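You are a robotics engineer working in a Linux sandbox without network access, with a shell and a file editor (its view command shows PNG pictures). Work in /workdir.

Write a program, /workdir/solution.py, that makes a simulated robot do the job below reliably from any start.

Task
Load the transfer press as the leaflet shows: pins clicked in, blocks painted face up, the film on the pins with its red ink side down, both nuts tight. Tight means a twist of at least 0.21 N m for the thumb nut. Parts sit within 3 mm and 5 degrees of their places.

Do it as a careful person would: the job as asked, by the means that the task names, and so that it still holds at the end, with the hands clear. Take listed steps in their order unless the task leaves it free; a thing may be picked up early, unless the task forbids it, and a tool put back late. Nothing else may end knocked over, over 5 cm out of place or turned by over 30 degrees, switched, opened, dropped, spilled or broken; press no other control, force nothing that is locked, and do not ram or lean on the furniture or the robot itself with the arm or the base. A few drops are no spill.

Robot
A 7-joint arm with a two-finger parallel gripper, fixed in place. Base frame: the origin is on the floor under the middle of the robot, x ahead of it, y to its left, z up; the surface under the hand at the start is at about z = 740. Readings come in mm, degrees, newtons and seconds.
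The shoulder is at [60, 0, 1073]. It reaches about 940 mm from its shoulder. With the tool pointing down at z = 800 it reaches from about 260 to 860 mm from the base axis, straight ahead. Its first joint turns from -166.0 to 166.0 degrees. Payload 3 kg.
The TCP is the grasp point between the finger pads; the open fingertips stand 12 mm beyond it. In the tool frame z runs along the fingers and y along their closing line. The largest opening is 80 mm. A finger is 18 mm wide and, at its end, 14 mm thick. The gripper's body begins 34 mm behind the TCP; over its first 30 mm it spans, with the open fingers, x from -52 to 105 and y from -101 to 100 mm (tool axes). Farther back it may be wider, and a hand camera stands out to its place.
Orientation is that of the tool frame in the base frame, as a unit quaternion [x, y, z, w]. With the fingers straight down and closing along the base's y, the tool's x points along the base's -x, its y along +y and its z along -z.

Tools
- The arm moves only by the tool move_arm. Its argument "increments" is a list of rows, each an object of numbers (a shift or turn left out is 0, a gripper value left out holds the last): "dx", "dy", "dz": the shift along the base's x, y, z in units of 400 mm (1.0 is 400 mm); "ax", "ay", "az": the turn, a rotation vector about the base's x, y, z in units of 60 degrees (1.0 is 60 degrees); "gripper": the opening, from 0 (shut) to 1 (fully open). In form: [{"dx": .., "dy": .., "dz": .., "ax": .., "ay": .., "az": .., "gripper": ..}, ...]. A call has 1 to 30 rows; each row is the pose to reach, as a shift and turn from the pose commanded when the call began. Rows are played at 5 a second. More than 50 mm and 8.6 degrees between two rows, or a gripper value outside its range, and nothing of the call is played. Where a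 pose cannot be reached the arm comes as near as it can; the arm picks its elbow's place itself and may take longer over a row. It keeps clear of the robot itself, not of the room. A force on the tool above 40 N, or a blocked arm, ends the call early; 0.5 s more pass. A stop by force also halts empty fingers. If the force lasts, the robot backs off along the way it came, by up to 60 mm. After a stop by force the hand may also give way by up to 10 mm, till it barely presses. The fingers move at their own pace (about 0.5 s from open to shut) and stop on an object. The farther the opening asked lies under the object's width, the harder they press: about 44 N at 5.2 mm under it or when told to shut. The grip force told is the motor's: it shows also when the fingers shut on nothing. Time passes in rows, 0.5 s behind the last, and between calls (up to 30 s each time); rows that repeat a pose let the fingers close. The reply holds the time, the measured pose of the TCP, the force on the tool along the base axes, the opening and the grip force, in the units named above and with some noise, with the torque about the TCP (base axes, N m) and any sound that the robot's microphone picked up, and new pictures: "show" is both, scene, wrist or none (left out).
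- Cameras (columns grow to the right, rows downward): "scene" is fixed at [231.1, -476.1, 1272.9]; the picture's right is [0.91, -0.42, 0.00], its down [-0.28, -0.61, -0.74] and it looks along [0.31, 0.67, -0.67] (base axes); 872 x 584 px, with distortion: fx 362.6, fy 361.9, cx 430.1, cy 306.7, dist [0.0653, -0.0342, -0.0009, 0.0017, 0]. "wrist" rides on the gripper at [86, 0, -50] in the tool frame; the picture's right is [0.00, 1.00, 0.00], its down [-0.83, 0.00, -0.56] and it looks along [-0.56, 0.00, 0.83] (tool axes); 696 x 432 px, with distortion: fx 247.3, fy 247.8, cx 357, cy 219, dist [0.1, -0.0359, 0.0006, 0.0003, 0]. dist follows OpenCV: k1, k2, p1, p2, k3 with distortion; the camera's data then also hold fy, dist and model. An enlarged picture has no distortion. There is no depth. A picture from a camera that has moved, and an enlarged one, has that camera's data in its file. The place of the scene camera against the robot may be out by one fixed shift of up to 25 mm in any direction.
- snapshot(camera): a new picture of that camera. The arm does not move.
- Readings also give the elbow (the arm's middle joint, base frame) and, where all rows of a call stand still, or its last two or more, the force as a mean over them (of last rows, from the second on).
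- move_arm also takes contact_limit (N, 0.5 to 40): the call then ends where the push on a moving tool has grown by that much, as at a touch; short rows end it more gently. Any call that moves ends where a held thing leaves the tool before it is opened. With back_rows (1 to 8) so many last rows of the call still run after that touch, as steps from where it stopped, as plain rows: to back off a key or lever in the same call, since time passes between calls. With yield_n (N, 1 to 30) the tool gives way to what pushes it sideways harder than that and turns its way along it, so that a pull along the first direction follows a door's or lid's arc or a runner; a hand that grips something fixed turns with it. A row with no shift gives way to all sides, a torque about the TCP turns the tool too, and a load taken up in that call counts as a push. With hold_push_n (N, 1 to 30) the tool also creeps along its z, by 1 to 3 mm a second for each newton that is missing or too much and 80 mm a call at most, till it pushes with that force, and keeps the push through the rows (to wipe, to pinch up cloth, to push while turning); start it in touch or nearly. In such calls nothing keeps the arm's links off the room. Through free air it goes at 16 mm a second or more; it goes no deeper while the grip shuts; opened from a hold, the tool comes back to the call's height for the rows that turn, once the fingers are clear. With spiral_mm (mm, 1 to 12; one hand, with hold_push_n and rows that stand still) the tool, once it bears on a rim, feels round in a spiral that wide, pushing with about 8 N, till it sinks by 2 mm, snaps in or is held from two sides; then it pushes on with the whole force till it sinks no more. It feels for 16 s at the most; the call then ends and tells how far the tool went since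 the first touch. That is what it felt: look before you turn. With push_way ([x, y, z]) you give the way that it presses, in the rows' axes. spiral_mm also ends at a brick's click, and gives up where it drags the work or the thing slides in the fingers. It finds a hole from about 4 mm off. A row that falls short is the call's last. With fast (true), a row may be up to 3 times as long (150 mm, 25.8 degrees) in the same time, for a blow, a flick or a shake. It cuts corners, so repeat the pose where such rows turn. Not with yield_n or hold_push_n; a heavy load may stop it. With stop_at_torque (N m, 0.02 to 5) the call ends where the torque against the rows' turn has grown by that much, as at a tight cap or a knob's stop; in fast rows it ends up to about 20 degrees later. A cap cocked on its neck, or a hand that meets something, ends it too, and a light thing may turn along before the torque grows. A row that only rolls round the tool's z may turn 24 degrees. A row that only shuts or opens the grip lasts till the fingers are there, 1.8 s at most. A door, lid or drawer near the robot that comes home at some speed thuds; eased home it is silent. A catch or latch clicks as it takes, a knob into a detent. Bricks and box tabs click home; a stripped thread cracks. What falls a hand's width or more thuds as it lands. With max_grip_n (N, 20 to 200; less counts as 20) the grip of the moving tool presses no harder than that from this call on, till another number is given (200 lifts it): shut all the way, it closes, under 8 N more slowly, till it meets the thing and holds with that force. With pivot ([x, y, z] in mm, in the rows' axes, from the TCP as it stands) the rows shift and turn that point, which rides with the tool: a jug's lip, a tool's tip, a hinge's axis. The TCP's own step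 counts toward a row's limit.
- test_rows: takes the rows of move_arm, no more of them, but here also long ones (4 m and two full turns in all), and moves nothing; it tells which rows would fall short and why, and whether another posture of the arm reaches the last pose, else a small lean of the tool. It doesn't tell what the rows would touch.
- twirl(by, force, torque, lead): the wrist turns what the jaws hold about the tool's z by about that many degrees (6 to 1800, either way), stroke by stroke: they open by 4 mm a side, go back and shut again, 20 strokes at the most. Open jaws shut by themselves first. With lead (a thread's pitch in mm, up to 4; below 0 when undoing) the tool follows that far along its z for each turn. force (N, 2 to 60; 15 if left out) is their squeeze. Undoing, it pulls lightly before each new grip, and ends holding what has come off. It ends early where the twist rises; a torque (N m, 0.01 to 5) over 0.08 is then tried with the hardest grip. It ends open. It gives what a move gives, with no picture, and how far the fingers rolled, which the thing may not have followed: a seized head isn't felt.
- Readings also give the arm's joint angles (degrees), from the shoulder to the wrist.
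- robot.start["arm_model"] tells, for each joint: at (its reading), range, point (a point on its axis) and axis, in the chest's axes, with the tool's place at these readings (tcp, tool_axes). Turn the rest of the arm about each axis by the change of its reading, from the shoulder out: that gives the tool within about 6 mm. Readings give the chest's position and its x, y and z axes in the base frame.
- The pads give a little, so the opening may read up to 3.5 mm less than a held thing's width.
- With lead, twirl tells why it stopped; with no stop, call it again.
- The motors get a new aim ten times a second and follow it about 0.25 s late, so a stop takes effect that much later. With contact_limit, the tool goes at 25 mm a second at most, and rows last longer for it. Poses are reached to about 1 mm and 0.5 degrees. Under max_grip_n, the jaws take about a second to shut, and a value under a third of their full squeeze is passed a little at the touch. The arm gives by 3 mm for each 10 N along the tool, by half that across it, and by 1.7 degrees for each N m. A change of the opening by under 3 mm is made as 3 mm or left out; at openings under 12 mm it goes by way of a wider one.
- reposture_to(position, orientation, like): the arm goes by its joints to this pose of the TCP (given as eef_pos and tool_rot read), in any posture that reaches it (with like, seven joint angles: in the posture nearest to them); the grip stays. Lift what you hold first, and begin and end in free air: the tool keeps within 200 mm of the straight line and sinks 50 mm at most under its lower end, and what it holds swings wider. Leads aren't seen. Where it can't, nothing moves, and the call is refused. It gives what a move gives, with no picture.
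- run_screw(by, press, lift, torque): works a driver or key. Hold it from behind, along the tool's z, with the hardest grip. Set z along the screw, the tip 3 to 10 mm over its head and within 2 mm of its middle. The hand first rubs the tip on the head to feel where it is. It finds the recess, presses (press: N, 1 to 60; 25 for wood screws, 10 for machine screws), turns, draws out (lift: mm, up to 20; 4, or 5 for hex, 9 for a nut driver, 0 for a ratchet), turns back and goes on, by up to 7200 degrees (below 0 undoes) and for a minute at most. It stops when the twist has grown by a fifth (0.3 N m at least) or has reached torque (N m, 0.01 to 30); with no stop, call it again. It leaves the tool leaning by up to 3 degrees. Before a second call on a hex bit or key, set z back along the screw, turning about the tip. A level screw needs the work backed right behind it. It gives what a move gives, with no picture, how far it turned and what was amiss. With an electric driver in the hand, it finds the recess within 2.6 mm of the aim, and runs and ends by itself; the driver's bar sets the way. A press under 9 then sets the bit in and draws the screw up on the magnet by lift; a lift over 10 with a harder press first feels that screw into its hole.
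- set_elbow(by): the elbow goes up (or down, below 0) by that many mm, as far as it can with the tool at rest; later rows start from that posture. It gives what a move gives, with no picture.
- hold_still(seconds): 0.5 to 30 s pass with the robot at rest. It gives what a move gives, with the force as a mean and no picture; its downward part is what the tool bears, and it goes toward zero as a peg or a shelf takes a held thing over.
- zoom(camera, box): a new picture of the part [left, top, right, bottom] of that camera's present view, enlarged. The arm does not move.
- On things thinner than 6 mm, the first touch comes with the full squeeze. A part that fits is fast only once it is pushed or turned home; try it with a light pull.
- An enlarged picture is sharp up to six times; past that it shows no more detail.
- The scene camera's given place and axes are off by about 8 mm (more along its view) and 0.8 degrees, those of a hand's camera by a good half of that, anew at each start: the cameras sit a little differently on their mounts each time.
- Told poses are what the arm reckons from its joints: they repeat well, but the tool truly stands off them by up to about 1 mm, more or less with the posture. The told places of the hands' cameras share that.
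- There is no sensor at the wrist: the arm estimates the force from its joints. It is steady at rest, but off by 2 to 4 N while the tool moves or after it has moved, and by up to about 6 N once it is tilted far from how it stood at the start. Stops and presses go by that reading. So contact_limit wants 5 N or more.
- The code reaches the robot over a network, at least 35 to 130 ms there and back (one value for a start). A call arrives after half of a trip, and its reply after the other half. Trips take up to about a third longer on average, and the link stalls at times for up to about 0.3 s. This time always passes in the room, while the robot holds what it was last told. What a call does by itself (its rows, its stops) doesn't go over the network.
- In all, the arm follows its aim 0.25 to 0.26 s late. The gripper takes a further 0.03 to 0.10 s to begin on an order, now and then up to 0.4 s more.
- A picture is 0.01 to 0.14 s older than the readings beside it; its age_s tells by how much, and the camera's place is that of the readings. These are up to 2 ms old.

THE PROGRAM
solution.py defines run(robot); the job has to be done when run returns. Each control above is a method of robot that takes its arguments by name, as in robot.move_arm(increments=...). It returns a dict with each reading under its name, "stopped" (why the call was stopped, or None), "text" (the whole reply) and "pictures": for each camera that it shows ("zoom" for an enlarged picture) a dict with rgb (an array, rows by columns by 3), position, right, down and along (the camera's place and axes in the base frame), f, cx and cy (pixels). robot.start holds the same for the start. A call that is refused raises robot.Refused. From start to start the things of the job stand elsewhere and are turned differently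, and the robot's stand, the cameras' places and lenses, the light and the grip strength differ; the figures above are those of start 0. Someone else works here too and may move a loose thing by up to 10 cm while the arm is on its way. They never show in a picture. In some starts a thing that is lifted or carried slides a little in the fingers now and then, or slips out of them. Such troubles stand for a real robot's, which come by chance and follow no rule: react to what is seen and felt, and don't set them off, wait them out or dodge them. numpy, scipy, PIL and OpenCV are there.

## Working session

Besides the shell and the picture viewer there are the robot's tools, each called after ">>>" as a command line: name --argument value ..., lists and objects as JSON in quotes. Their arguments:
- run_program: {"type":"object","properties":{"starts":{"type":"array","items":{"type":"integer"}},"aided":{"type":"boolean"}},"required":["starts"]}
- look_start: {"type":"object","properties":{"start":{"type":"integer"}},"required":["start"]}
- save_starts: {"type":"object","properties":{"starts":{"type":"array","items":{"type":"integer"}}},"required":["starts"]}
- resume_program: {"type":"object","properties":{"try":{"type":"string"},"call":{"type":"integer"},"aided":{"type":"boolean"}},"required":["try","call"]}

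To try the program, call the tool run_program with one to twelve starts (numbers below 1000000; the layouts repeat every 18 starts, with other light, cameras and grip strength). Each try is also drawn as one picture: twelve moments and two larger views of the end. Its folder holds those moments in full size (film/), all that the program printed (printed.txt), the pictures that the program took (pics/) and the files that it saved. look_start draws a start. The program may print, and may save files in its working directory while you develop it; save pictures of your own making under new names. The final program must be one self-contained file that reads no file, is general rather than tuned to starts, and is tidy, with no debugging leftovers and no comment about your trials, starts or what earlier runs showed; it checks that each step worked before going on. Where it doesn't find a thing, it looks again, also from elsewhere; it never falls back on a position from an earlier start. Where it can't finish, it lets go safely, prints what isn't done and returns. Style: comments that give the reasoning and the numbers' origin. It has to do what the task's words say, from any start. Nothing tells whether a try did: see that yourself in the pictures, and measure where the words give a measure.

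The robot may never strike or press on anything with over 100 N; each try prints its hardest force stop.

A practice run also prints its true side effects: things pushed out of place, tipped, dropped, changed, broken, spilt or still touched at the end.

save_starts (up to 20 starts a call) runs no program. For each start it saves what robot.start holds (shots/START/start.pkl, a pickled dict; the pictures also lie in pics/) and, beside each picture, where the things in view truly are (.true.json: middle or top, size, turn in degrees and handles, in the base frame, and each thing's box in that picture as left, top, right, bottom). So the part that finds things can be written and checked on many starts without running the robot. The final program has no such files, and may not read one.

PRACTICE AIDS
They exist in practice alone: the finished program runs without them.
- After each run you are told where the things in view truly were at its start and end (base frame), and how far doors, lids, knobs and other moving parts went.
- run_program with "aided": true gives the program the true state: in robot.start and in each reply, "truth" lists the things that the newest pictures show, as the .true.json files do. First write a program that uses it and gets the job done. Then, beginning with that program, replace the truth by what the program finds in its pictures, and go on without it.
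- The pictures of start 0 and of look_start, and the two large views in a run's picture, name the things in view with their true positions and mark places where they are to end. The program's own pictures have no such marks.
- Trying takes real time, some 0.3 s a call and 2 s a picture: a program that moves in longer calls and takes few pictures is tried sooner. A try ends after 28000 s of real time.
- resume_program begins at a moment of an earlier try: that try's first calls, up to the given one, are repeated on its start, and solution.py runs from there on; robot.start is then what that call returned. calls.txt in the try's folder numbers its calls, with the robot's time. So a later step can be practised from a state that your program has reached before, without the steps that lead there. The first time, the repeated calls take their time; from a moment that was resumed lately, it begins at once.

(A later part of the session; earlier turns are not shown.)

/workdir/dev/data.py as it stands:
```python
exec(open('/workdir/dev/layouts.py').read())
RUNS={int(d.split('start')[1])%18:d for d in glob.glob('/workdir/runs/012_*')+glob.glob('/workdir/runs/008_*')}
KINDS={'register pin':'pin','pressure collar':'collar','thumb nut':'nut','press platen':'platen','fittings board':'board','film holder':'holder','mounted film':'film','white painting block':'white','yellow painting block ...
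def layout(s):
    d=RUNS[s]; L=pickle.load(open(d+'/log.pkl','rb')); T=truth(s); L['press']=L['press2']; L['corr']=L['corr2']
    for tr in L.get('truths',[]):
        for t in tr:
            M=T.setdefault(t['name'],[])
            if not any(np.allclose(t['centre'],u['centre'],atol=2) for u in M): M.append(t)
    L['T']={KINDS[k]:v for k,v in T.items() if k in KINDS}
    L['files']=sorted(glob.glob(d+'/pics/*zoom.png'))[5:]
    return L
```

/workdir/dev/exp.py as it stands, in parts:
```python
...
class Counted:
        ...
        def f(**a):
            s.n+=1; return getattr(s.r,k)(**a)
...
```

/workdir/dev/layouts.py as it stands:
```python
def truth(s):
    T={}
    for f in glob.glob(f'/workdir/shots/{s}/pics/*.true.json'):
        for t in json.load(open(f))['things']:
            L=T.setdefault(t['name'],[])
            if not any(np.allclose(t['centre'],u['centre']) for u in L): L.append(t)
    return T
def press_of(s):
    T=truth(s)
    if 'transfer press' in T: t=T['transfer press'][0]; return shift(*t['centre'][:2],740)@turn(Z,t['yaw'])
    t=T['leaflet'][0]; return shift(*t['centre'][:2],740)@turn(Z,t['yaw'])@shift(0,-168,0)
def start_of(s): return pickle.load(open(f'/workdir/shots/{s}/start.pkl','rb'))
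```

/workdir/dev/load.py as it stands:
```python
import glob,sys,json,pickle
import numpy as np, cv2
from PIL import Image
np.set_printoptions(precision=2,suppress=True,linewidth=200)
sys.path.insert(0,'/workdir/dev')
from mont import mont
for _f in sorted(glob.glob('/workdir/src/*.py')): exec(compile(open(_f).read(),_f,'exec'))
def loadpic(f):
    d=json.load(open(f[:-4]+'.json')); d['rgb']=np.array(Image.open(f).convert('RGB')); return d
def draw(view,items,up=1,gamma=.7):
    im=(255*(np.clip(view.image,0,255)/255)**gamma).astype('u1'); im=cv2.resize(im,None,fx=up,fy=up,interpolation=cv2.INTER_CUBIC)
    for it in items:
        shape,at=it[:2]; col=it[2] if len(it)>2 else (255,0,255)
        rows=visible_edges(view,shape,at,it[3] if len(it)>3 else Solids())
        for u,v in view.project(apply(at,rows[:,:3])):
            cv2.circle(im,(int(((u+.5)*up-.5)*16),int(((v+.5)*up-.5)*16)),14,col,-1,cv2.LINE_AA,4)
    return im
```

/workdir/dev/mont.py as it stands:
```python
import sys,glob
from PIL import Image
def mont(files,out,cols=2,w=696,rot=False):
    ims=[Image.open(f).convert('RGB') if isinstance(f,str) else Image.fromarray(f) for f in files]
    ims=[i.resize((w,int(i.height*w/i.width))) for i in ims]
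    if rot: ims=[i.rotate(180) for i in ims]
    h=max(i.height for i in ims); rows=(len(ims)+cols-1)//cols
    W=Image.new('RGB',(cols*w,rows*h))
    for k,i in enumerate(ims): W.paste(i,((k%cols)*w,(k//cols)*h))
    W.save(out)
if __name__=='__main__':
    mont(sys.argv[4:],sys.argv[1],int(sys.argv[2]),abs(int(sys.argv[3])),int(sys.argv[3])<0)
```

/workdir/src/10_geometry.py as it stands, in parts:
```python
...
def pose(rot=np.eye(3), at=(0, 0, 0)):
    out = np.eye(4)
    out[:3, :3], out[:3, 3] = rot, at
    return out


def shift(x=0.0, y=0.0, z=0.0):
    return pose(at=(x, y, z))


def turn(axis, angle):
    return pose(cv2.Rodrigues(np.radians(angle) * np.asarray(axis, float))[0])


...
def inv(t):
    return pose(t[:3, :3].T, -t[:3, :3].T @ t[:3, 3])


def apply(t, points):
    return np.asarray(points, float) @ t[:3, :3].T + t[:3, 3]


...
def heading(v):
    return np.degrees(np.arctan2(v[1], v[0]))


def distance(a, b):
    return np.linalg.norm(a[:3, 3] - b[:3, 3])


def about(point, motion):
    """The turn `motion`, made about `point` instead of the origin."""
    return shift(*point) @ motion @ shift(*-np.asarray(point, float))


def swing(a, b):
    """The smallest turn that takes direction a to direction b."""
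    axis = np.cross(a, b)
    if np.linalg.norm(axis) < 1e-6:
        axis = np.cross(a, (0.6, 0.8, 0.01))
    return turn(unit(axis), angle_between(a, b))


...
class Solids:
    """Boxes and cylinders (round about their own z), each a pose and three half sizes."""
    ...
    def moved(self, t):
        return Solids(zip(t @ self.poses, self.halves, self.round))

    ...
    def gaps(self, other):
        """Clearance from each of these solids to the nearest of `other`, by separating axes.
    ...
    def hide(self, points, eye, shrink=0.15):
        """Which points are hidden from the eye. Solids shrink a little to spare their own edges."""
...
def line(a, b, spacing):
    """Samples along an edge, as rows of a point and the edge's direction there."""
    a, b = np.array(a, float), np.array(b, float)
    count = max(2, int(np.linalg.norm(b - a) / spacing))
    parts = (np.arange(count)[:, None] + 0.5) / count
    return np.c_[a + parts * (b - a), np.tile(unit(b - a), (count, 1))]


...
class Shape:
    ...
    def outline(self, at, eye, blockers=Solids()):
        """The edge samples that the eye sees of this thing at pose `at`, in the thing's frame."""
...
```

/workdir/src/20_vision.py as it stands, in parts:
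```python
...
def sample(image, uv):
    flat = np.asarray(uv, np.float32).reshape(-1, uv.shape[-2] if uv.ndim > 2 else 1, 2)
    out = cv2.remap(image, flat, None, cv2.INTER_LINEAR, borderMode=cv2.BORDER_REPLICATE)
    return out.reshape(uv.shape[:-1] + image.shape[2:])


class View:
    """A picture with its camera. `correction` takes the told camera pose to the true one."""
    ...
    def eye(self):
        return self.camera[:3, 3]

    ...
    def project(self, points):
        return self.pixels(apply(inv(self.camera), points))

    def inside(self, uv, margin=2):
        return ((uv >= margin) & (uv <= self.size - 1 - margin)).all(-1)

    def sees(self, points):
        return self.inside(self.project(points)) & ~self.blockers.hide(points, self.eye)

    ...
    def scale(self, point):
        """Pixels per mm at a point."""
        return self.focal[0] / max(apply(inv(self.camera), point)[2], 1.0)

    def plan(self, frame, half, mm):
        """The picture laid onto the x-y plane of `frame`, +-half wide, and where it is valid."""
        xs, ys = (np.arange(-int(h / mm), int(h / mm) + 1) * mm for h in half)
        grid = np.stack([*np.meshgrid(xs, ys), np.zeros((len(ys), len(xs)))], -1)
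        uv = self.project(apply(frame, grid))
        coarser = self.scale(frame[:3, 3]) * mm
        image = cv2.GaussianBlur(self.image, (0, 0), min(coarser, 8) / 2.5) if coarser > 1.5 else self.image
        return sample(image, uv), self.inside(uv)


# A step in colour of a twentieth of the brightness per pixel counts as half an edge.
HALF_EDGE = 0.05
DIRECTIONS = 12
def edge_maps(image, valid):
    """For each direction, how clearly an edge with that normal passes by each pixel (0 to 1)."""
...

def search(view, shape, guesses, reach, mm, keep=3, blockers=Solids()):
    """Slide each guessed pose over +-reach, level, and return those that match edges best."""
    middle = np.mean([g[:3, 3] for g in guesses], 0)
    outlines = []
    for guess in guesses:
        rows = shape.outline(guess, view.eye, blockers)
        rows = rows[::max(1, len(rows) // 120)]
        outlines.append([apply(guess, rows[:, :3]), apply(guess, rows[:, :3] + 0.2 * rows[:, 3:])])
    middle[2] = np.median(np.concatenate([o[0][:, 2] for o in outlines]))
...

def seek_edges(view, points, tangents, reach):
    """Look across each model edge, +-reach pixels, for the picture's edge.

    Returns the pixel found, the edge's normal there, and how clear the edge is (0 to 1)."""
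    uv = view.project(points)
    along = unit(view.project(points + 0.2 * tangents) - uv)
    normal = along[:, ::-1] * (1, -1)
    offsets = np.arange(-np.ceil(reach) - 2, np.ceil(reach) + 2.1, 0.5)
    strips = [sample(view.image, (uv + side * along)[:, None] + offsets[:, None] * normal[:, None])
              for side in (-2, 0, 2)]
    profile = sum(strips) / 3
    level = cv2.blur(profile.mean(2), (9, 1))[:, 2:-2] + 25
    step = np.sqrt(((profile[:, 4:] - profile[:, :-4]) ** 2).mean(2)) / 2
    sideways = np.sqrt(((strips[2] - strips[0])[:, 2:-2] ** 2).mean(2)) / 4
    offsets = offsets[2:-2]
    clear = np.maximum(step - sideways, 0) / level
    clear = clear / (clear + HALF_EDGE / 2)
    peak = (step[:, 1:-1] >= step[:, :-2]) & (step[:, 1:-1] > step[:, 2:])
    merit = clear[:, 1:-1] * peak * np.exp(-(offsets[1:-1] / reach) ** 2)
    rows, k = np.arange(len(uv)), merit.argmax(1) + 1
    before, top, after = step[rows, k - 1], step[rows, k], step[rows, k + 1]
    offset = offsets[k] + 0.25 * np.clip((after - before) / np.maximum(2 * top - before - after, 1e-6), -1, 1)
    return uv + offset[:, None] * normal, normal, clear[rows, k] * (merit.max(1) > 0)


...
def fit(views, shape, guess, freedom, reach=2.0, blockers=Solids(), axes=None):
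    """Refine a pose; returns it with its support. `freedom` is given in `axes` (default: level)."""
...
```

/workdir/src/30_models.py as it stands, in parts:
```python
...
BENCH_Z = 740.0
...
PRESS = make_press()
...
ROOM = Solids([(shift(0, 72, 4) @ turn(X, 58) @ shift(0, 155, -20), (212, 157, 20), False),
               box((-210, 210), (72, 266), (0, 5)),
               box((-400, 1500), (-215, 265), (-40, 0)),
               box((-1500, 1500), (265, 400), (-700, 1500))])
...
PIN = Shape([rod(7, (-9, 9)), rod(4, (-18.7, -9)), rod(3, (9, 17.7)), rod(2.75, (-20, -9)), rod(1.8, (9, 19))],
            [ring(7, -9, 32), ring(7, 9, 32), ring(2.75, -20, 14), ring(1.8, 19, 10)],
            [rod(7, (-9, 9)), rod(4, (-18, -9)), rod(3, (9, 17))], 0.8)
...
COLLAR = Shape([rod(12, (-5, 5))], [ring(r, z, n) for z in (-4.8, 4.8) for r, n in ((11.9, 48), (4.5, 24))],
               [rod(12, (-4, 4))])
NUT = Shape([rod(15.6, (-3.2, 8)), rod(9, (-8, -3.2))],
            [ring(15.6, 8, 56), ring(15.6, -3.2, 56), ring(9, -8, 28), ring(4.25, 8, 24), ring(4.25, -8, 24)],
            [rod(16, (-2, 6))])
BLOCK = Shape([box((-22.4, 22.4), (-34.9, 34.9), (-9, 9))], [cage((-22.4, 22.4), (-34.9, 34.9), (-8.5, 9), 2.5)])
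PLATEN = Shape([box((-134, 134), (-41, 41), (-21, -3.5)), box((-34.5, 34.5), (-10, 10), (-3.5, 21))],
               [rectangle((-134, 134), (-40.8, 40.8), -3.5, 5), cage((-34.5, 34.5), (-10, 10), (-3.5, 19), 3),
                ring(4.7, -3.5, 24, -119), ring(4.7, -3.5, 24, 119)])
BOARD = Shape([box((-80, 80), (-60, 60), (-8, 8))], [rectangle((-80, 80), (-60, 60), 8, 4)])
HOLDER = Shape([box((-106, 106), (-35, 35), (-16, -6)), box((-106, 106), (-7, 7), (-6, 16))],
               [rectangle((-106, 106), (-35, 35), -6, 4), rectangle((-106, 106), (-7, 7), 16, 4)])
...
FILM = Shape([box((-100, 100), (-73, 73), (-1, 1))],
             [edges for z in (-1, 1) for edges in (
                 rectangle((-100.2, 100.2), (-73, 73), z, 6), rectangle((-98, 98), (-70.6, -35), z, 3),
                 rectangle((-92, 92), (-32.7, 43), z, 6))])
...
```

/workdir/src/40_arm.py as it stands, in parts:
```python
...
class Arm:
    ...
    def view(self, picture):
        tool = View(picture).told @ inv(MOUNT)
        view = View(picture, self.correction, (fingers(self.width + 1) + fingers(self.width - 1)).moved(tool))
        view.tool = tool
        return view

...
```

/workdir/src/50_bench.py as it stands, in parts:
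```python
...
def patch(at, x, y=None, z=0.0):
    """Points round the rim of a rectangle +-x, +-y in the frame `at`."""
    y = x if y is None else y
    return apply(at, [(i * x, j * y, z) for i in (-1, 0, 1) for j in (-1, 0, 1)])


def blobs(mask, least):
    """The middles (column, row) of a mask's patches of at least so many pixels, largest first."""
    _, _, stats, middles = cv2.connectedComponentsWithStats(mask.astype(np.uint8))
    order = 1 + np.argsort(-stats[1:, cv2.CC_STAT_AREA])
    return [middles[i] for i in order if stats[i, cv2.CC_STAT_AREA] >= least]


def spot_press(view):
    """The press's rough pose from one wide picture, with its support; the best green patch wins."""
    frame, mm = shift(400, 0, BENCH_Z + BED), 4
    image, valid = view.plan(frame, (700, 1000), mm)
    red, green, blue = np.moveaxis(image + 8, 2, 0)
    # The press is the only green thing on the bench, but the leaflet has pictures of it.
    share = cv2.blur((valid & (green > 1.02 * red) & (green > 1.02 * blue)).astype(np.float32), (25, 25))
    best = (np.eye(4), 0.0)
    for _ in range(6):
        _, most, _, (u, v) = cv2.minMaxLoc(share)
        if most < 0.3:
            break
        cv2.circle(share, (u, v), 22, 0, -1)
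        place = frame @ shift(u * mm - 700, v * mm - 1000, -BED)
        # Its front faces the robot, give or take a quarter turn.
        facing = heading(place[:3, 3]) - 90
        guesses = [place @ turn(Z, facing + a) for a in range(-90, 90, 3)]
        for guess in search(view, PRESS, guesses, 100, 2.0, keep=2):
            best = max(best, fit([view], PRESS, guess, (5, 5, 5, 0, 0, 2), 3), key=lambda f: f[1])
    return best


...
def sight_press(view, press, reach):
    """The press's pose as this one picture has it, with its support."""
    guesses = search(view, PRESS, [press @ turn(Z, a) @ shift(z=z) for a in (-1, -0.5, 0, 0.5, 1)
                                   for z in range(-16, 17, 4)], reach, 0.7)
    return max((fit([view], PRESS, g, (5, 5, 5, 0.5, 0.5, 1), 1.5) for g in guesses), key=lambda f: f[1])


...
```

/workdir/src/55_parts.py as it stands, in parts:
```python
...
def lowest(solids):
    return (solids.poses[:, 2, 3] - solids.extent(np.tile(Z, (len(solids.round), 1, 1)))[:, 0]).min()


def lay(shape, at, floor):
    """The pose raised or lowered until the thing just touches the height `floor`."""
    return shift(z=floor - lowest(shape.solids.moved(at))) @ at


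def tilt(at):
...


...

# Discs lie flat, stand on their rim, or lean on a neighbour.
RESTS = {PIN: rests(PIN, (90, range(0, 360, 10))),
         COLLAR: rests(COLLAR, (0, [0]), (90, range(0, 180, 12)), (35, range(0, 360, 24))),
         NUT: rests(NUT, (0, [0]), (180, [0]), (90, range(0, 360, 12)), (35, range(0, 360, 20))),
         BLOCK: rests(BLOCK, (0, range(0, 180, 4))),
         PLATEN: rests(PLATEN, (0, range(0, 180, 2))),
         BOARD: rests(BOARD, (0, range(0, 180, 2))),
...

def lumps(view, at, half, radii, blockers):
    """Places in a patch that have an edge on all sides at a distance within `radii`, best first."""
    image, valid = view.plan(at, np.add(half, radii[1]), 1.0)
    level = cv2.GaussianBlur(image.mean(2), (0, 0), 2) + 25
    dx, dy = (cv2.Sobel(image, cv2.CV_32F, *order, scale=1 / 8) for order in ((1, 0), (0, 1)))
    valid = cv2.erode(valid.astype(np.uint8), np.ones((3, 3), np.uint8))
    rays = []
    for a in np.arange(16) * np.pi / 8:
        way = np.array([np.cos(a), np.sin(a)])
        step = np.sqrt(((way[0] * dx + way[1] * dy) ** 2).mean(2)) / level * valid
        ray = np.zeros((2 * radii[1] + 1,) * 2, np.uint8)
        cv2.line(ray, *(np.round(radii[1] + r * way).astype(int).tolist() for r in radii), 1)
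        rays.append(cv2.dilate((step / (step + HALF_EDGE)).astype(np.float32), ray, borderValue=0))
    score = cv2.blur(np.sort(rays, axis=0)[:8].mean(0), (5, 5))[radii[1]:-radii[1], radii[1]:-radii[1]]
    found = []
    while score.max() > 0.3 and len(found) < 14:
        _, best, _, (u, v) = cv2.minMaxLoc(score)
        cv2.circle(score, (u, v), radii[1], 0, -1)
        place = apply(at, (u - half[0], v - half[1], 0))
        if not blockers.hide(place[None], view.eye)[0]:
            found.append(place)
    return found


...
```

View /tmp/m1.png

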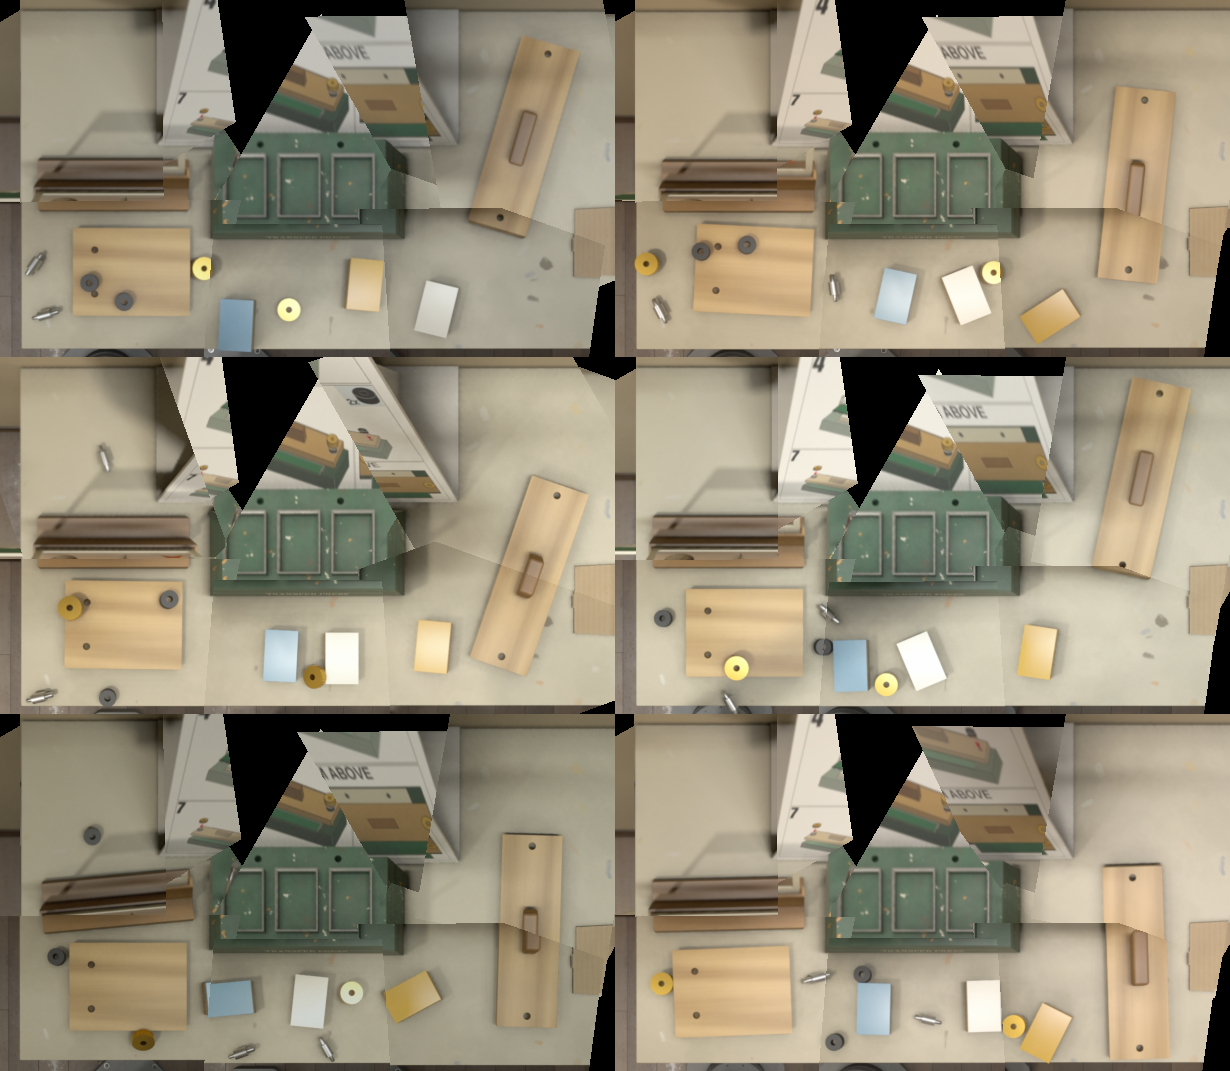

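View /tmp/m.png

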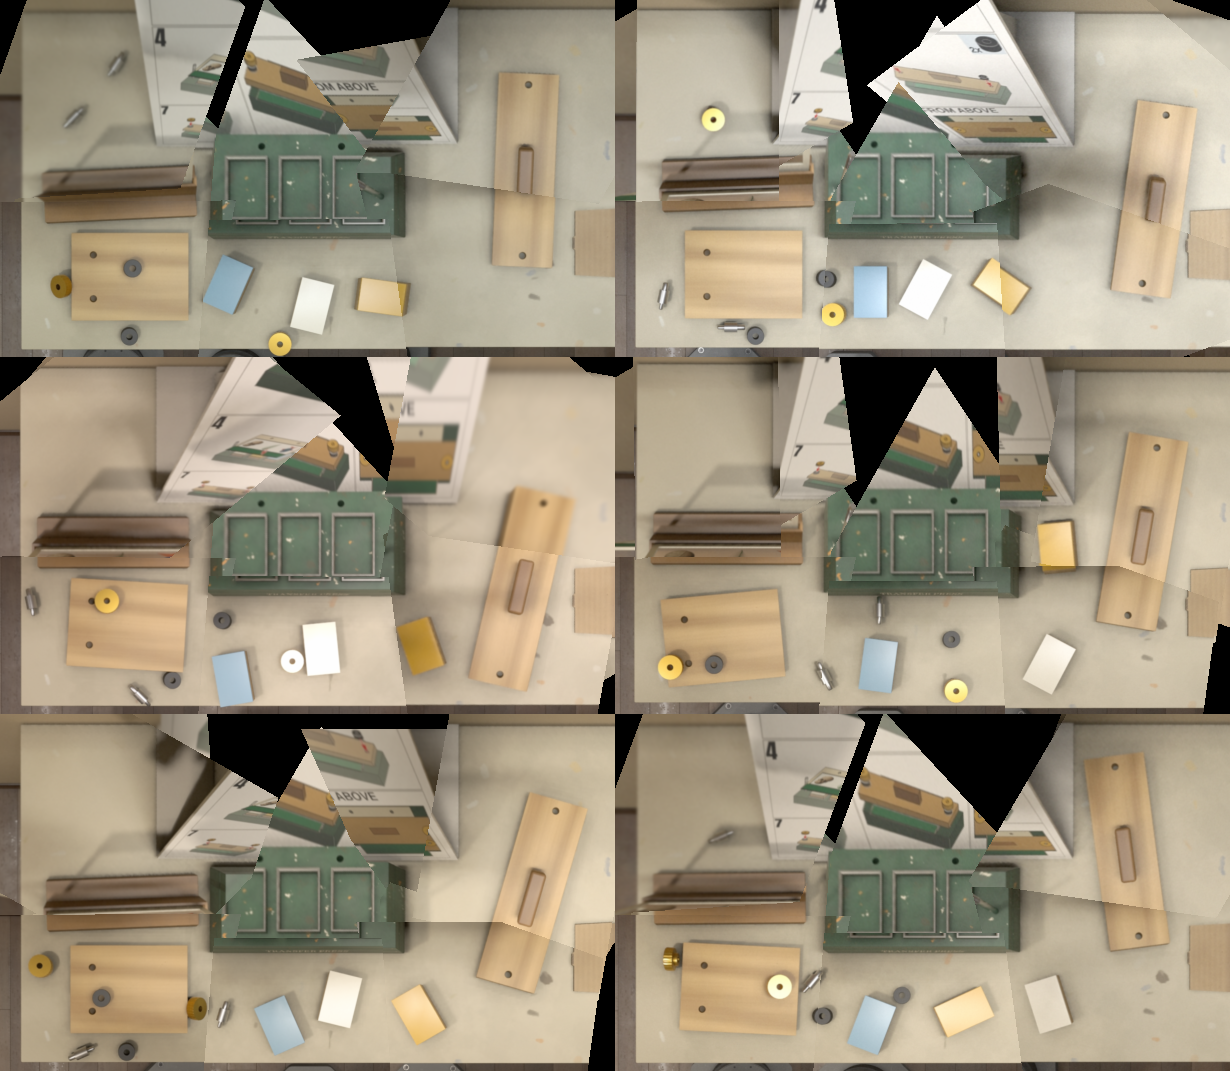

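```bash
cd /workdir; for r in 016 017 019; do grep -A1 -n "pin" runs/${r}*/dbg.txt | grep -E "examine|confirm|held|pic" | cut -c1-130 | head -24 | paste - - | cut -c1-170; ls runs/${r}*/pics/*zoom.png | head -22 | xargs -n1 basename | tr '\n' ' '; echo; done
```

```text
3:examine pin0 0.38 [-368.58 -164.58    6.93   59.89   -0.95   -0.31   -0.  ]	4-   pic 0
5:pick pin0 [-368.58 -164.58    6.93   59.89   -0.95   -0.31   -0.  ] tool [-379.04 -167.99   14.86   18.08    0.87    0.28   -0.4	6:confirm pin0 0.69 -2.58 [ 0.19 -0.17 
7-   pic 1	11:held pin0 0.59 28 [-0.59 -0.43  0.26] [-0.07 -0.    0.45]
12-   pic 2	
004_zoom.png 008_zoom.png 011_zoom.png 015_zoom.png 019_zoom.png 022_zoom.png 027_zoom.png 031_zoom.png 049_zoom.png 
3:examine pin0 0.42 [-367.47 -164.23    6.97   64.05    0.95    0.33    0.  ]	4-   pic 0
5:pick pin0 [-367.47 -164.23    6.97   64.05    0.95    0.33    0.  ] tool [-367.47 -164.24   15.86   19.01   -0.2    -0.07   -0.9	6:confirm pin0 0.41 1.9 [-0.9  -1.03  0
7-   pic 1	12:held pin0 0.64 28 [-0.09 17.86 -0.23] [ 6.46 -0.11 -0.24]
13-   pic 2	15:examine pin0 0.78 [121.51 -38.95  46.96  64.05  -0.01   1.     0.  ]
16-   pic 3	17:pick pin0 [121.51 -38.95  46.96  64.05  -0.01   1.     0.  ] tool [121.56 -42.95  54.26  90.77   0.     0.    -1.  ] cost 4.0 o
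18:confirm pin0 0.83 -0.14 [ 0.04 -0.62  0.02]	19-   pic 4
24:held pin0 0.86 1 [ 0.    0.23 -0.02] [-0.26 -0.02  0.17]	25-   pic 5
27:examine pin0 0.79 [123.3  -46.86  46.97  64.05   0.18  -0.98  -0.  ]	28-   pic 6
29:pick pin0 [123.3  -46.86  46.97  64.05   0.18  -0.98  -0.  ] tool [125.25 -57.69  54.9  100.21  -0.16   0.9   -0.41] cost 22.0 	30:confirm pin0 0.83 -0.11 [ 0.    0.3 
31-   pic 7	35:held pin0 0.77 1 [-0.03 -0.39  0.01] [-0.78  0.01 -0.2 ]
36-   pic 8	42:examine pin1 0.4 [-384.3   -93.45    6.97   64.05    0.49    0.87    0.  ]
43-   pic 9	44:pick pin1 [-384.3   -93.45    6.97   64.05    0.49    0.87    0.  ] tool [-384.3   -93.45   15.86 -119.14   -0.1    -0.18   -0.
004_zoom.png 008_zoom.png 011_zoom.png 015_zoom.png 019_zoom.png 022_zoom.png 027_zoom.png 031_zoom.png 047_zoom.png 061_zoom.png 067_zoom.png 084_zoom.png 097_zoom.png 105_zoom.png 121_zoom.png 138_zoom.png 144_zoom.png 159_zoom.png 171_zoom.png 176_zoom.png 191_zoom.png 206_zoom.png 
3:examine pin0 0.76 [-368.5  -164.97    6.93 -104.73   -0.96   -0.27   -0.  ]	4-   pic 0
5:pick pin0 [-368.5  -164.97    6.93 -104.73   -0.96   -0.27   -0.  ] tool [-379.1  -167.91   14.86   15.47    0.88    0.24   -0.4	6:confirm pin0 0.69 -0.03 [ 0.21 -0.2  
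7-   pic 1	11:held pin0 0.81 1 [ 0.16 -0.31 -0.07] [-0.66  0.06  0.3 ]
12-   pic 2	18:examine pin1 0.45 [-383.71  -94.36    6.97 -104.73    0.56    0.83    0.  ]
19-   pic 3	20:pick pin1 [-383.71  -94.36    6.97 -104.73    0.56    0.83    0.  ] tool [-383.71  -94.36   15.86 -124.2    -0.12   -0.17   -0.
21:confirm pin1 0.77 -0.09 [0.85 1.22 0.01]	22-   pic 4
27:held pin1 0.9 1 [-0.01  0.46  0.06] [ 0.56  0.04 -0.8 ]	28-   pic 5
30:examine pin1 0.57 [122.39 -46.52  47.38 -70.27   0.62  -0.78   0.  ]	31-   pic 6
32:pick pin1 [122.39 -46.52  47.38 -70.27   0.62  -0.78   0.  ] tool [129.25 -55.12  55.29 128.6   -0.57   0.71  -0.41] cost 22.0 	33:confirm pin1 0.79 1.19 [-0.47 -0.09 
34-   pic 7	38:held pin1 0.9 1 [ 0.04 -0.11 -0.02] [-1.18  0.01  0.14]
39-   pic 8	46-examine white 0.93 [ 181.63 -157.27    8.85  166.17   -0.     -0.      1.  ]
004_zoom.png 008_zoom.png 011_zoom.png 015_zoom.png 019_zoom.png 023_zoom.png 028_zoom.png 032_zoom.png 049_zoom.png 068_zoom.png 075_zoom.png 091_zoom.png 104_zoom.png 109_zoom.png 125_zoom.png 142_zoom.png 145_zoom.png 160_zoom.png 172_zoom.png 175_zoom.png 190_zoom.png 201_zoom.png 
```

```bash
cd /workdir; python3 - <<'EOF'
exec(open('dev/load.py').read())
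r17='runs/017_start1/pics/%03d_zoom.png'; r19='runs/019_start1/pics/%03d_zoom.png'
mont([r17%27,r17%31,r17%47,r19%68,r19%75,r19%104],'/tmp/m.png',3,464)
print(Image.open(r17%27).size,Image.open(r17%31).size)
EOF
```

```text
(696, 434) (696, 434)
```

View /tmp/m.png

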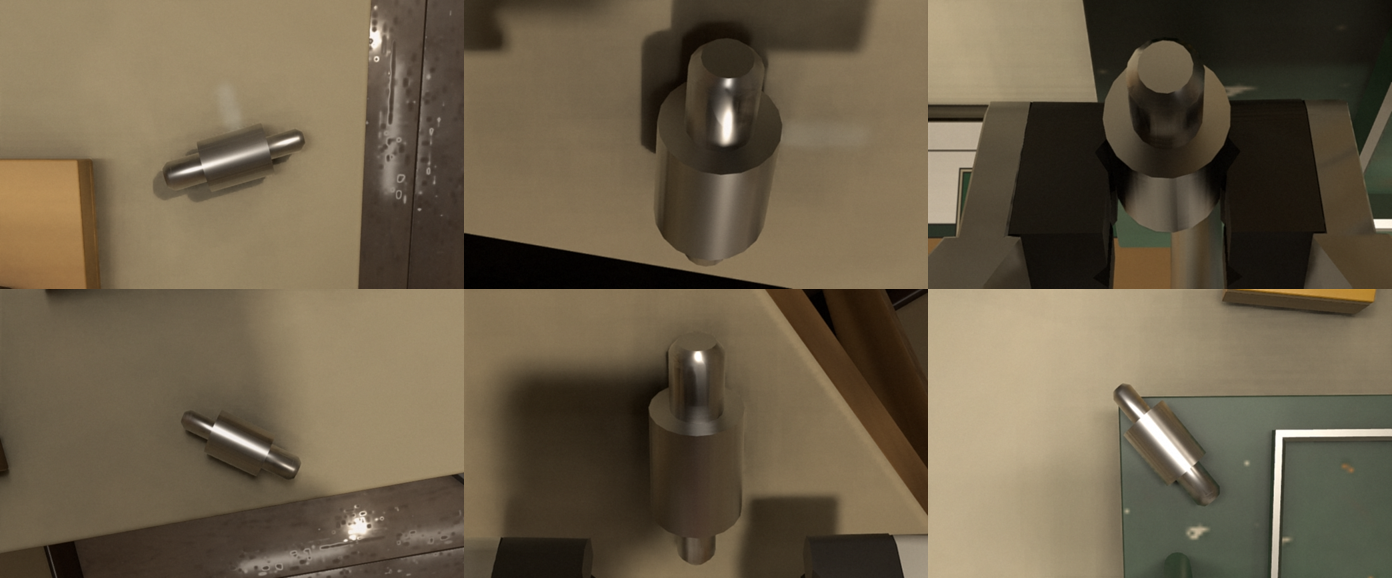

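```bash
cd /workdir; python3 - <<'EOF'
s=open('src/20_vision.py').read()
a=s.index("def search("); b=s.index("def seek_edges(")
s=s[:a]+'''def match(view, shape, guesses, span, mm, blockers):
    """Slide each guess level by +-span steps of mm. For each guess and step, returns the sum of the
    edges under its outline, and how many of the outline's samples are in sight."""
    outlines = []
    for guess in guesses:
        rows = shape.outline(guess, view.eye)
        rows = rows[::1 + len(rows) // 110]
        outlines.append(apply(guess, [rows[:, :3], rows[:, :3] + 0.2 * rows[:, 3:]]))
    middle = np.r_[guesses[0][:2, 3], np.median(np.concatenate([o[0, :, 2] for o in outlines]))]
    rays = [o - view.eye for o in outlines]
    outlines = [((view.eye + r * (middle[2] - view.eye[2]) / r[..., 2:]) - middle)[..., :2] / mm for r in rays]
    margin = int(min(max(np.abs(o).max(initial=0) for o in outlines), 400)) + 2
    image, valid = view.plan(shift(*middle), ((span + margin) * mm + 1e-6,) * 2, mm, blockers)
    maps, size = edge_maps(image, valid), 2 * span + 1
    edges, sighted = np.zeros((2, len(guesses), size, size), np.float32)
    for i, (points, ahead) in enumerate(outlines):
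        normals = np.arctan2(*(ahead - points).T[::-1]) + np.pi / 2
        bins = np.round(normals / np.pi * DIRECTIONS).astype(int) % DIRECTIONS
        for j, ((u, v), k) in enumerate(zip(np.round(points).astype(int).clip(-margin, margin) + margin, bins)):
            edges[i] += maps[k][v:v + size, u:u + size]
            if j % 7 == 0:
                sighted[i] += valid[v:v + size, u:u + size]
        sighted[i] *= len(points) / max(1, np.ceil(len(points) / 7))
    return edges, sighted


def search(views, shape, guesses, reach, mm, keep=3, apart=0, blockers=Solids()):
    """The (merit, pose) pairs that match edges best when the guesses slide level by +-reach.

    They are different guesses, or with `apart` places at least that far from one another."""
    span, gap = int(reach / mm), int(apart / mm)
    edges, sighted = sum(np.array(match(view, shape, guesses, span, mm, blockers)) for view in views)
    # A glimpse of a few samples proves little, hence the extra count below the line.
    merits = edges / (sighted + 25)
    found = []
    for _ in range(keep):
        i, v, u = np.unravel_index(merits.argmax(), merits.shape)
        found.append((merits[i, v, u], shift((u - span) * mm, (v - span) * mm) @ guesses[i]))
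        merits[np.s_[:, max(0, v - gap):v + gap, max(0, u - gap):u + gap] if apart else i] = 0
    return found


'''+s[b:]
a=s.index("    def plan("); b=s.index("# A step in colour")
s=s[:a]+'''    def plan(self, frame, half, mm, blockers=Solids()):
        """The picture laid onto the x-y plane of `frame`, +-half wide, and where that is in sight."""
        xs, ys = (np.arange(-int(h / mm), int(h / mm) + 1) * mm for h in half)
        grid = apply(frame, np.stack([*np.meshgrid(xs, ys), np.zeros((len(ys), len(xs)))], -1))
        uv = self.project(grid)
        coarse = grid[::4, ::4]
        hidden = (blockers + self.blockers).hide(coarse.reshape(-1, 3), self.eye).reshape(coarse.shape[:2])
        hidden = cv2.resize(hidden.astype(np.uint8), grid.shape[1::-1], interpolation=cv2.INTER_NEAREST)
        coarser = self.scale(frame[:3, 3]) * mm
        image = cv2.GaussianBlur(self.image, (0, 0), min(coarser, 8) / 2.5) if coarser > 1.5 else self.image
        return sample(image, uv), self.inside(uv) & (hidden == 0)


'''+s[b:]
open('src/20_vision.py','w').write(s)
s=open('src/50_bench.py').read()
s=s.replace("for guess in search(view, PRESS, guesses, 100, 2.0, keep=2):","for _, guess in search([view], PRESS, guesses, 100, 2.0, keep=2):")
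s=s.replace("""    guesses = search(view, PRESS, [press @ turn(Z, a) @ shift(z=z) for a in (-1, -0.5, 0, 0.5, 1)
                                   for z in range(-16, 17, 4)], reach, 0.7)
    return max((fit([view], PRESS, g, (5, 5, 5, 0.5, 0.5, 1), 1.5) for g in guesses), key=lambda f: f[1])""",
"""    guesses = [press @ turn(Z, a) @ shift(z=z) for a in (-1, -0.5, 0, 0.5, 1) for z in range(-16, 17, 4)]
    return max((fit([view], PRESS, guess, (5, 5, 5, 0.5, 0.5, 1), 1.5)
                for _, guess in search([view], PRESS, guesses, reach, 0.7)), key=lambda f: f[1])""")
a=s.index("def blobs("); b=s.index("def spot_press(")
s=s[:a]+s[b:]
open('src/50_bench.py','w').write(s)
s=open('src/55_parts.py').read()
a=s.index("def lumps(")
s=s[:a]+'''def floor_at(solids, point):
    """The height of the highest broad and level top under a point; 0 beyond the bench."""
    local = np.einsum("sji,sj->si", solids.poses[:, :3, :3], point - solids.poses[:, :3, 3])
    halves = solids.halves[:, :2]
    under = (np.abs(local[:, :2]) < halves).all(1) & (halves.min(1) > 20) & (solids.poses[:, 2, 2] > 0.999)
    return round((solids.poses[under, 2, 3] + solids.halves[under, 2]).max(initial=0), 1)


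def fits_in(shape, at, known):
    """Whether a thing could lie there: on a floor, and not inside anything else."""
    solids = shape.solids.moved(at)
    return abs(lowest(solids) - floor_at(known, at[:3, 3])) < 3 and solids.gaps(known).min() > -3.5


def come_to_rest(views, shape, at, blockers, reach):
    """Fit a thing that touches a floor. Within 12 degrees of lying square, it does lie square."""
    floor = lowest(shape.solids.moved(at))
    if abs(tilt(at) - 90 * round(tilt(at) / 90)) > 12:
        at = lay(shape, fit(views, shape, at, (3, 3, 0.5, 10, 10, 10), reach, blockers)[0], floor)
    square = 90 * round(tilt(at) / 90)
    if abs(tilt(at) - square) > 12:
        return fit(views, shape, at, (3, 3, 0.7, 5, 5, 5), reach / 2, blockers)
    axis = (turn(Z, heading(at[:3, 2])) @ turn(Y, square))[:3, 2]
    at = lay(shape, pose((swing(at[:3, 2], axis) @ at)[:3, :3], at[:3, 3]), floor)
    return fit(views, shape, at, (3, 3, 0.3, 0, 0, 5), reach, blockers)


def grain(shape):
    """The step in mm at which a thing of this size is searched for."""
    return 1.2 if shape in SMALL else 2.0


def polish(views, shape, at, known):
    """The best pose, with its support, close to a rough one."""
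    mm, floor = grain(shape) / 3, lowest(shape.solids.moved(at))
    step = 2.0 if shape in SMALL else 0.6
    # A pin's pegs differ by 2 mm in thickness only, and a leaning disc looks much like a flat one.
    ways = [at]
    if shape is PIN:
        ways.append(about(at[:3, 3], turn(Z, 180)) @ at)
    elif shape in SMALL and 1 < tilt(at) < 60:
        ways.append(lay(shape, shift(*at[:3, 3]), floor))
    found = []
    for way in ways:
        guesses = [about(way[:3, 3], turn(Z, step * k)) @ way for k in range(-5, 6) if k == 0 or tilt(way) > 1 or shape not in SMALL]
        found.append(come_to_rest(views, shape, search(views, shape, guesses, 4, mm, 1, 0, known)[0][1], known, 2.5 * mm))
    return max(found, key=lambda f: f[1])


def find_resting(views, shape, tiles, reach, known, tries):
    """The likeliest (pose, support) pairs of a thing within `reach` of the tiles' middles."""
    rough = []
    for tile in tiles:
        square = patch(shift(*tile[:2], BENCH_Z + 10), reach)
        seeing = sorted((view for view in views if view.sees(square).any()),
                        key=lambda view: np.hypot(*(view.eye - tile)[:2]) - 40 * view.sees(square).sum())[:3]
        floors = {floor_at(known, p) for p in patch(shift(*tile), reach)} if shape in SMALL else {BENCH_Z}
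        for floor in floors:
            if seeing and BENCH_Z - 1 < floor < BENCH_Z + 85:
                guesses = [shift(*tile[:2], floor) @ rest for rest in RESTS[shape]]
                rough += search(seeing, shape, guesses, reach, grain(shape), 4, 20, known)
    chosen = []
    for _, at in sorted(rough, key=lambda f: -f[0]):
        if len(chosen) < tries and fits_in(shape, at, known) and all(distance(at, other) > 6 for other in chosen):
            chosen.append(at)
    found = []
    for at in chosen:
        seeing = [view for view in views if view.sees(apply(at, shape.edges[:, :3])).mean() > 0.3]
        if seeing:
            found.append(polish(seeing, shape, at, known))
    return sorted(found, key=lambda f: -f[1])
'''
s=s.replace("# Discs lie flat,","SMALL = (PIN, COLLAR, NUT)\n# Discs lie flat,")
open('src/55_parts.py','w').write(s)
EOF
cat > /tmp/d.py <<'EOF'
exec(open('dev/load.py').read()); exec(open('dev/data.py').read())
import time
cv2.setNumThreads(1)
def dbg(*a): pass
def tiles(P,reach,x=(-400,400),y=(-215,265)):
    nx,ny=(int(np.ceil((r[1]-r[0])/(2*reach))) for r in (x,y))
    return [apply(P,(a,b,0)) for a in np.linspace(x[0]+reach,x[1]-reach,nx) for b in np.linspace(y[0]+reach,y[1]-reach,ny)]
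for s in map(int,sys.argv[1:]):
    L=layout(s); P=L['press']; P[2,3]=740; T=L['T']; t0=time.time()
    V=[View(loadpic(f),L['corr']) for f in L['files'][:10]]
    known=(PRESS.solids+ROOM).moved(P); out=[]
    def err(at,names):
        return min([np.linalg.norm(at[:3,3]-t['centre']) for n in names for t in T.get(n,[])]+[99])
    for nm,S,n,names in (('plat',PLATEN,1,['platen']),('board',BOARD,1,['board']),('hold',HOLDER,1,['holder']),('blk',BLOCK,3,['white','yellow','blue'])):
        F=find_resting(V,S,tiles(P,125),125,known,n+2); got=0; o=[]
        for at,sc in F:
            ok=fits_in(S,at,known)
            if ok and got<n: known+=S.solids.moved(at); got+=1; o.append('%.2f(%.1f)'%(sc,err(at,names)))
            elif ok and len(o)==n: o.append('x%.2f'%sc)
        out.append(nm+' '+' '.join(o))
    t=T['film'][0]; known+=FILM.solids.moved(shift(*t['centre'])@turn(Z,t['yaw'])@turn(X,-t['tilt']))
    t1=time.time(); C=[]
    for nm,S in (('pin',PIN),('collar',COLLAR),('nut',NUT)):
        C+=[(sc,nm,S,at) for at,sc in find_resting(V,S,tiles(P,50),50,known,6)]
    got=dict(pin=0,collar=0,nut=0); o=[]
    for sc,nm,S,at in sorted(C,key=lambda c:-c[0]):
        if fits_in(S,at,known):
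            if got[nm]<2:
                known+=S.solids.moved(at); e=err(at,[nm]); t=min(T[nm],key=lambda t:np.linalg.norm(at[:3,3]-t['centre']))
                x=''
                if nm=='pin' and abs((heading(-at[:3,2])-t['yaw']+180)%360-180)>4: x='!dir%d'%((heading(-at[:3,2])-t['yaw']+180)%360-180)
                if nm!='pin' and (t['tilt']>5 or tilt(at)>5): x='t%d/%d'%(tilt(at),t['tilt'])
                o.append('%s%.2f%s%s'%(nm[0],sc,'' if e<1.5 else '!(%.1f)'%e,x))
            elif got[nm]==2: o.append('[%s%.2f]'%(nm[0],sc))
            got[nm]+=1
    print(s,'|'.join(out),'||',' '.join(o),'%.0f+%.0fs'%(t1-t0,time.time()-t1),flush=True)
EOF
export OMP_NUM_THREADS=1 OPENBLAS_NUM_THREADS=1; (python3 /tmp/d.py 0 2 4 > /tmp/a.txt 2>&1 &) ; python3 /tmp/d.py 3 9 17; sleep 5; cat /tmp/a.txt
```

```text
3 plat 0.81(2.0) x0.34|board 0.89(1.3)|hold 0.73(0.5)|blk 0.94(0.7) 0.93(1.5) 0.81(1.2) x0.09 || c0.92 n0.92!(1.8)t41/40 c0.90!(1.5)t0/180 n0.88 p0.57!(99.0)!dir19 p0.51!(2.0)!dir4 [p0.51] [n0.44] 11+34s
9 plat 0.77(0.6) x0.40|board 0.86(0.2) x0.29|hold 0.76(0.7)|blk 0.92(0.9) 0.83(0.4) 0.82(0.9) x0.11 || c0.93 n0.90 n0.85 c0.59t41/90 p0.49!(99.0)!dir-67 p0.49!(6.9)!dir175 [p0.48] [n0.47] [c0.41] 11+35s
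17 plat 0.85(0.3)|board 0.90(0.7)|hold 0.81(0.4)|blk 0.90(0.7) 0.86(0.7) 0.83(0.5) x0.15 || c0.95 c0.95 n0.63!(5.0)t90/90 n0.59!(99.0)t90/90 p0.57 p0.52!(99.0)!dir-135 [c0.39] [p0.32] [n0.16] 12+34s
0 plat 0.54(0.5) x0.36|board 0.92(0.4)|hold 0.72(1.6)|blk 0.89(0.3) 0.71(2.2) 0.37(99.0) x0.14 || c0.92 n0.91 p0.79 p0.76 n0.72 [p0.61] [n0.55] c0.45!(99.0)t90/0 [c0.33] 11+33s
2 plat 0.82(0.6) x0.38|board 0.81(0.5)|hold 0.76(0.7)|blk 0.94(0.4) 0.91(0.6) 0.86(0.9) x0.27 || n0.93 c0.92 n0.87 c0.72t90/90 p0.65 p0.52!(99.0)!dir-175 [p0.44] [c0.37] [n0.36] 11+34s
4 plat 0.49(1.9) x0.25|board 0.74(0.8)|hold 0.65(1.2)|blk 0.77(1.6) 0.67(1.0) 0.67(1.4) x0.11 || c0.88 n0.80!(2.9) c0.60!(2.8) n0.58!(2.6) p0.56!(3.4) p0.39!(99.0)!dir143 [p0.38] [c0.33] [n0.31] 12+36s
```

```bash
cd /workdir; cat > /tmp/e.py <<'EOF'
exec(open('dev/load.py').read()); exec(open('dev/data.py').read())
ims=[]
for a in sys.argv[1:]:
    s,nm=a.split(':'); s=int(s); S=dict(pin=PIN,collar=COLLAR,nut=NUT,yellow=BLOCK,platen=PLATEN)[nm]
    L=layout(s); P=L['press']; T=L['T']; V=[View(loadpic(f),L['corr']) for f in L['files'][:10]]
    known=(PRESS.solids+ROOM).moved(P)
    t=T['film'][0]; known+=FILM.solids.moved(shift(*t['centre'])@turn(Z,t['yaw'])@turn(X,-t['tilt']))
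    for t in T[nm]:
        at=shift(*t['centre'])@turn(Z,t['yaw'])@(turn(Y,-90) if S is PIN else np.eye(4))
        see=[v for v in V if (v.sees(apply(at,S.edges[:,:3]))&~known.hide(apply(at,S.edges[:,:3]),v.eye)).mean()>.3]
        r=[polish([v],S,at,known) for v in see]
        print(a,apply(inv(P),at[:3,3]).round(),'all %.2f'%polish(see,S,at,known)[1],[('%.2f'%sc,(p-at)[:2,3].round(1).tolist(),round(v.scale(at[:3,3]),1)) for v,(p,sc) in zip(see,r)])
        for v,(p,sc) in list(zip(see,r))[:2]:
            im=draw(v,[(S,p)],3); u,w=(v.project(at[:3,3])*3).astype(int); h=int(v.scale(at[:3,3])*3*(28 if S in SMALL else 60))
            im=cv2.copyMakeBorder(im,h,h,h,h,0); ims.append(np.ascontiguousarray(im[w:w+2*h,u:u+2*h]))
mont(ims,'/tmp/m.png',8,175)
EOF
python3 /tmp/e.py 3:pin 9:pin 4:pin 17:pin 2:pin 0:yellow 0:collar 2>&1 | sed 's/np.float64//g'
```

```text
3:pin [-258. -185.    7.] all 0.66 [('0.61', [0.9, 0.3], (2.0)), ('0.69', [1.1, 0.3], (1.4))]
3:pin [-153. -105.    7.] all 0.64 [('0.71', [1.1, 1.0], (1.9)), ('0.42', [1.4, 1.2], (1.6)), ('0.77', [1.4, 0.2], (1.9)), ('0.64', [3.5, -3.7], (1.1))]
9:pin [-312. -184.    7.] all 0.74 [('0.78', [0.2, 0.6], (2.0)), ('0.68', [0.1, 0.7], (1.4))]
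9:pin [-370. -127.    7.] all 0.74 [('0.75', [0.6, -0.2], (1.9)), ('0.70', [0.7, -0.4], (1.2))]
4:pin [-375. -141.    7.] all 0.57 [('0.43', [2.8, -0.1], (1.9)), ('0.54', [3.2, 1.0], (1.2))]
4:pin [-288.  145.    7.] all 0.41 [('0.42', [1.4, 3.2], (1.5)), ('0.34', [-1.5, -4.3], (1.5))]
17:pin [-283.  103.    7.] all 0.42 [('0.42', [4.2, 4.2], (1.4))]
17:pin [-154. -100.    7.] all 0.58 [('0.64', [-0.9, 0.1], (1.8)), ('0.38', [-0.7, -1.4], (1.7)), ('0.66', [-0.4, -0.0], (1.9)), ('0.66', [0.2, -4.2], (1.1))]
2:pin [-134.  -95.    7.] all 0.67 [('0.75', [-0.1, 0.4], (1.8)), ('0.54', [-1.0, 1.4], (1.8)), ('0.72', [-0.2, 0.0], (1.9)), ('0.70', [-0.4, -0.0], (1.1))]
2:pin [-138. -173.    7.] all 0.69 [('0.59', [0.7, -0.5], (1.9)), ('0.43', [-0.0, 1.8], (1.9)), ('0.78', [0.4, -0.8], (2.0)), ('0.71', [0.3, -0.8], (1.2))]
0:yellow [213. -49.   9.] all 0.71 [('0.92', [-1.9, -0.4], (1.8)), ('0.92', [-2.1, -0.5], (1.3)), ('0.89', [-0.9, -2.8], (1.4)), ('0.83', [-0.8, -2.9], (1.9))]
0:collar [-202. -125.   21.] all 0.93 [('0.92', [0.6, -0.6], (2.0)), ('0.92', [0.4, -0.4], (1.6))]
0:collar [-291. -199.    5.] all 0.94 [('0.92', [-0.3, -1.2], (2.0)), ('0.93', [-0.4, -0.9], (1.4))]
Traceback (most recent call last):
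  File "/tmp/e.py", line 16, in <module>
    mont(ims,'/tmp/m.png',8,175)
    ~~~~^^^^^^^^^^^^^^^^^^^^^^^^
  File "/workdir/dev/mont.py", line 5, in mont
    ims=[i.resize((w,int(i.height*w/i.width))) for i in ims]
         ~~~~~~~~^^^^^^^^^^^^^^^^^^^^^^^^^^^^^
ValueError: height and width must be > 0
```

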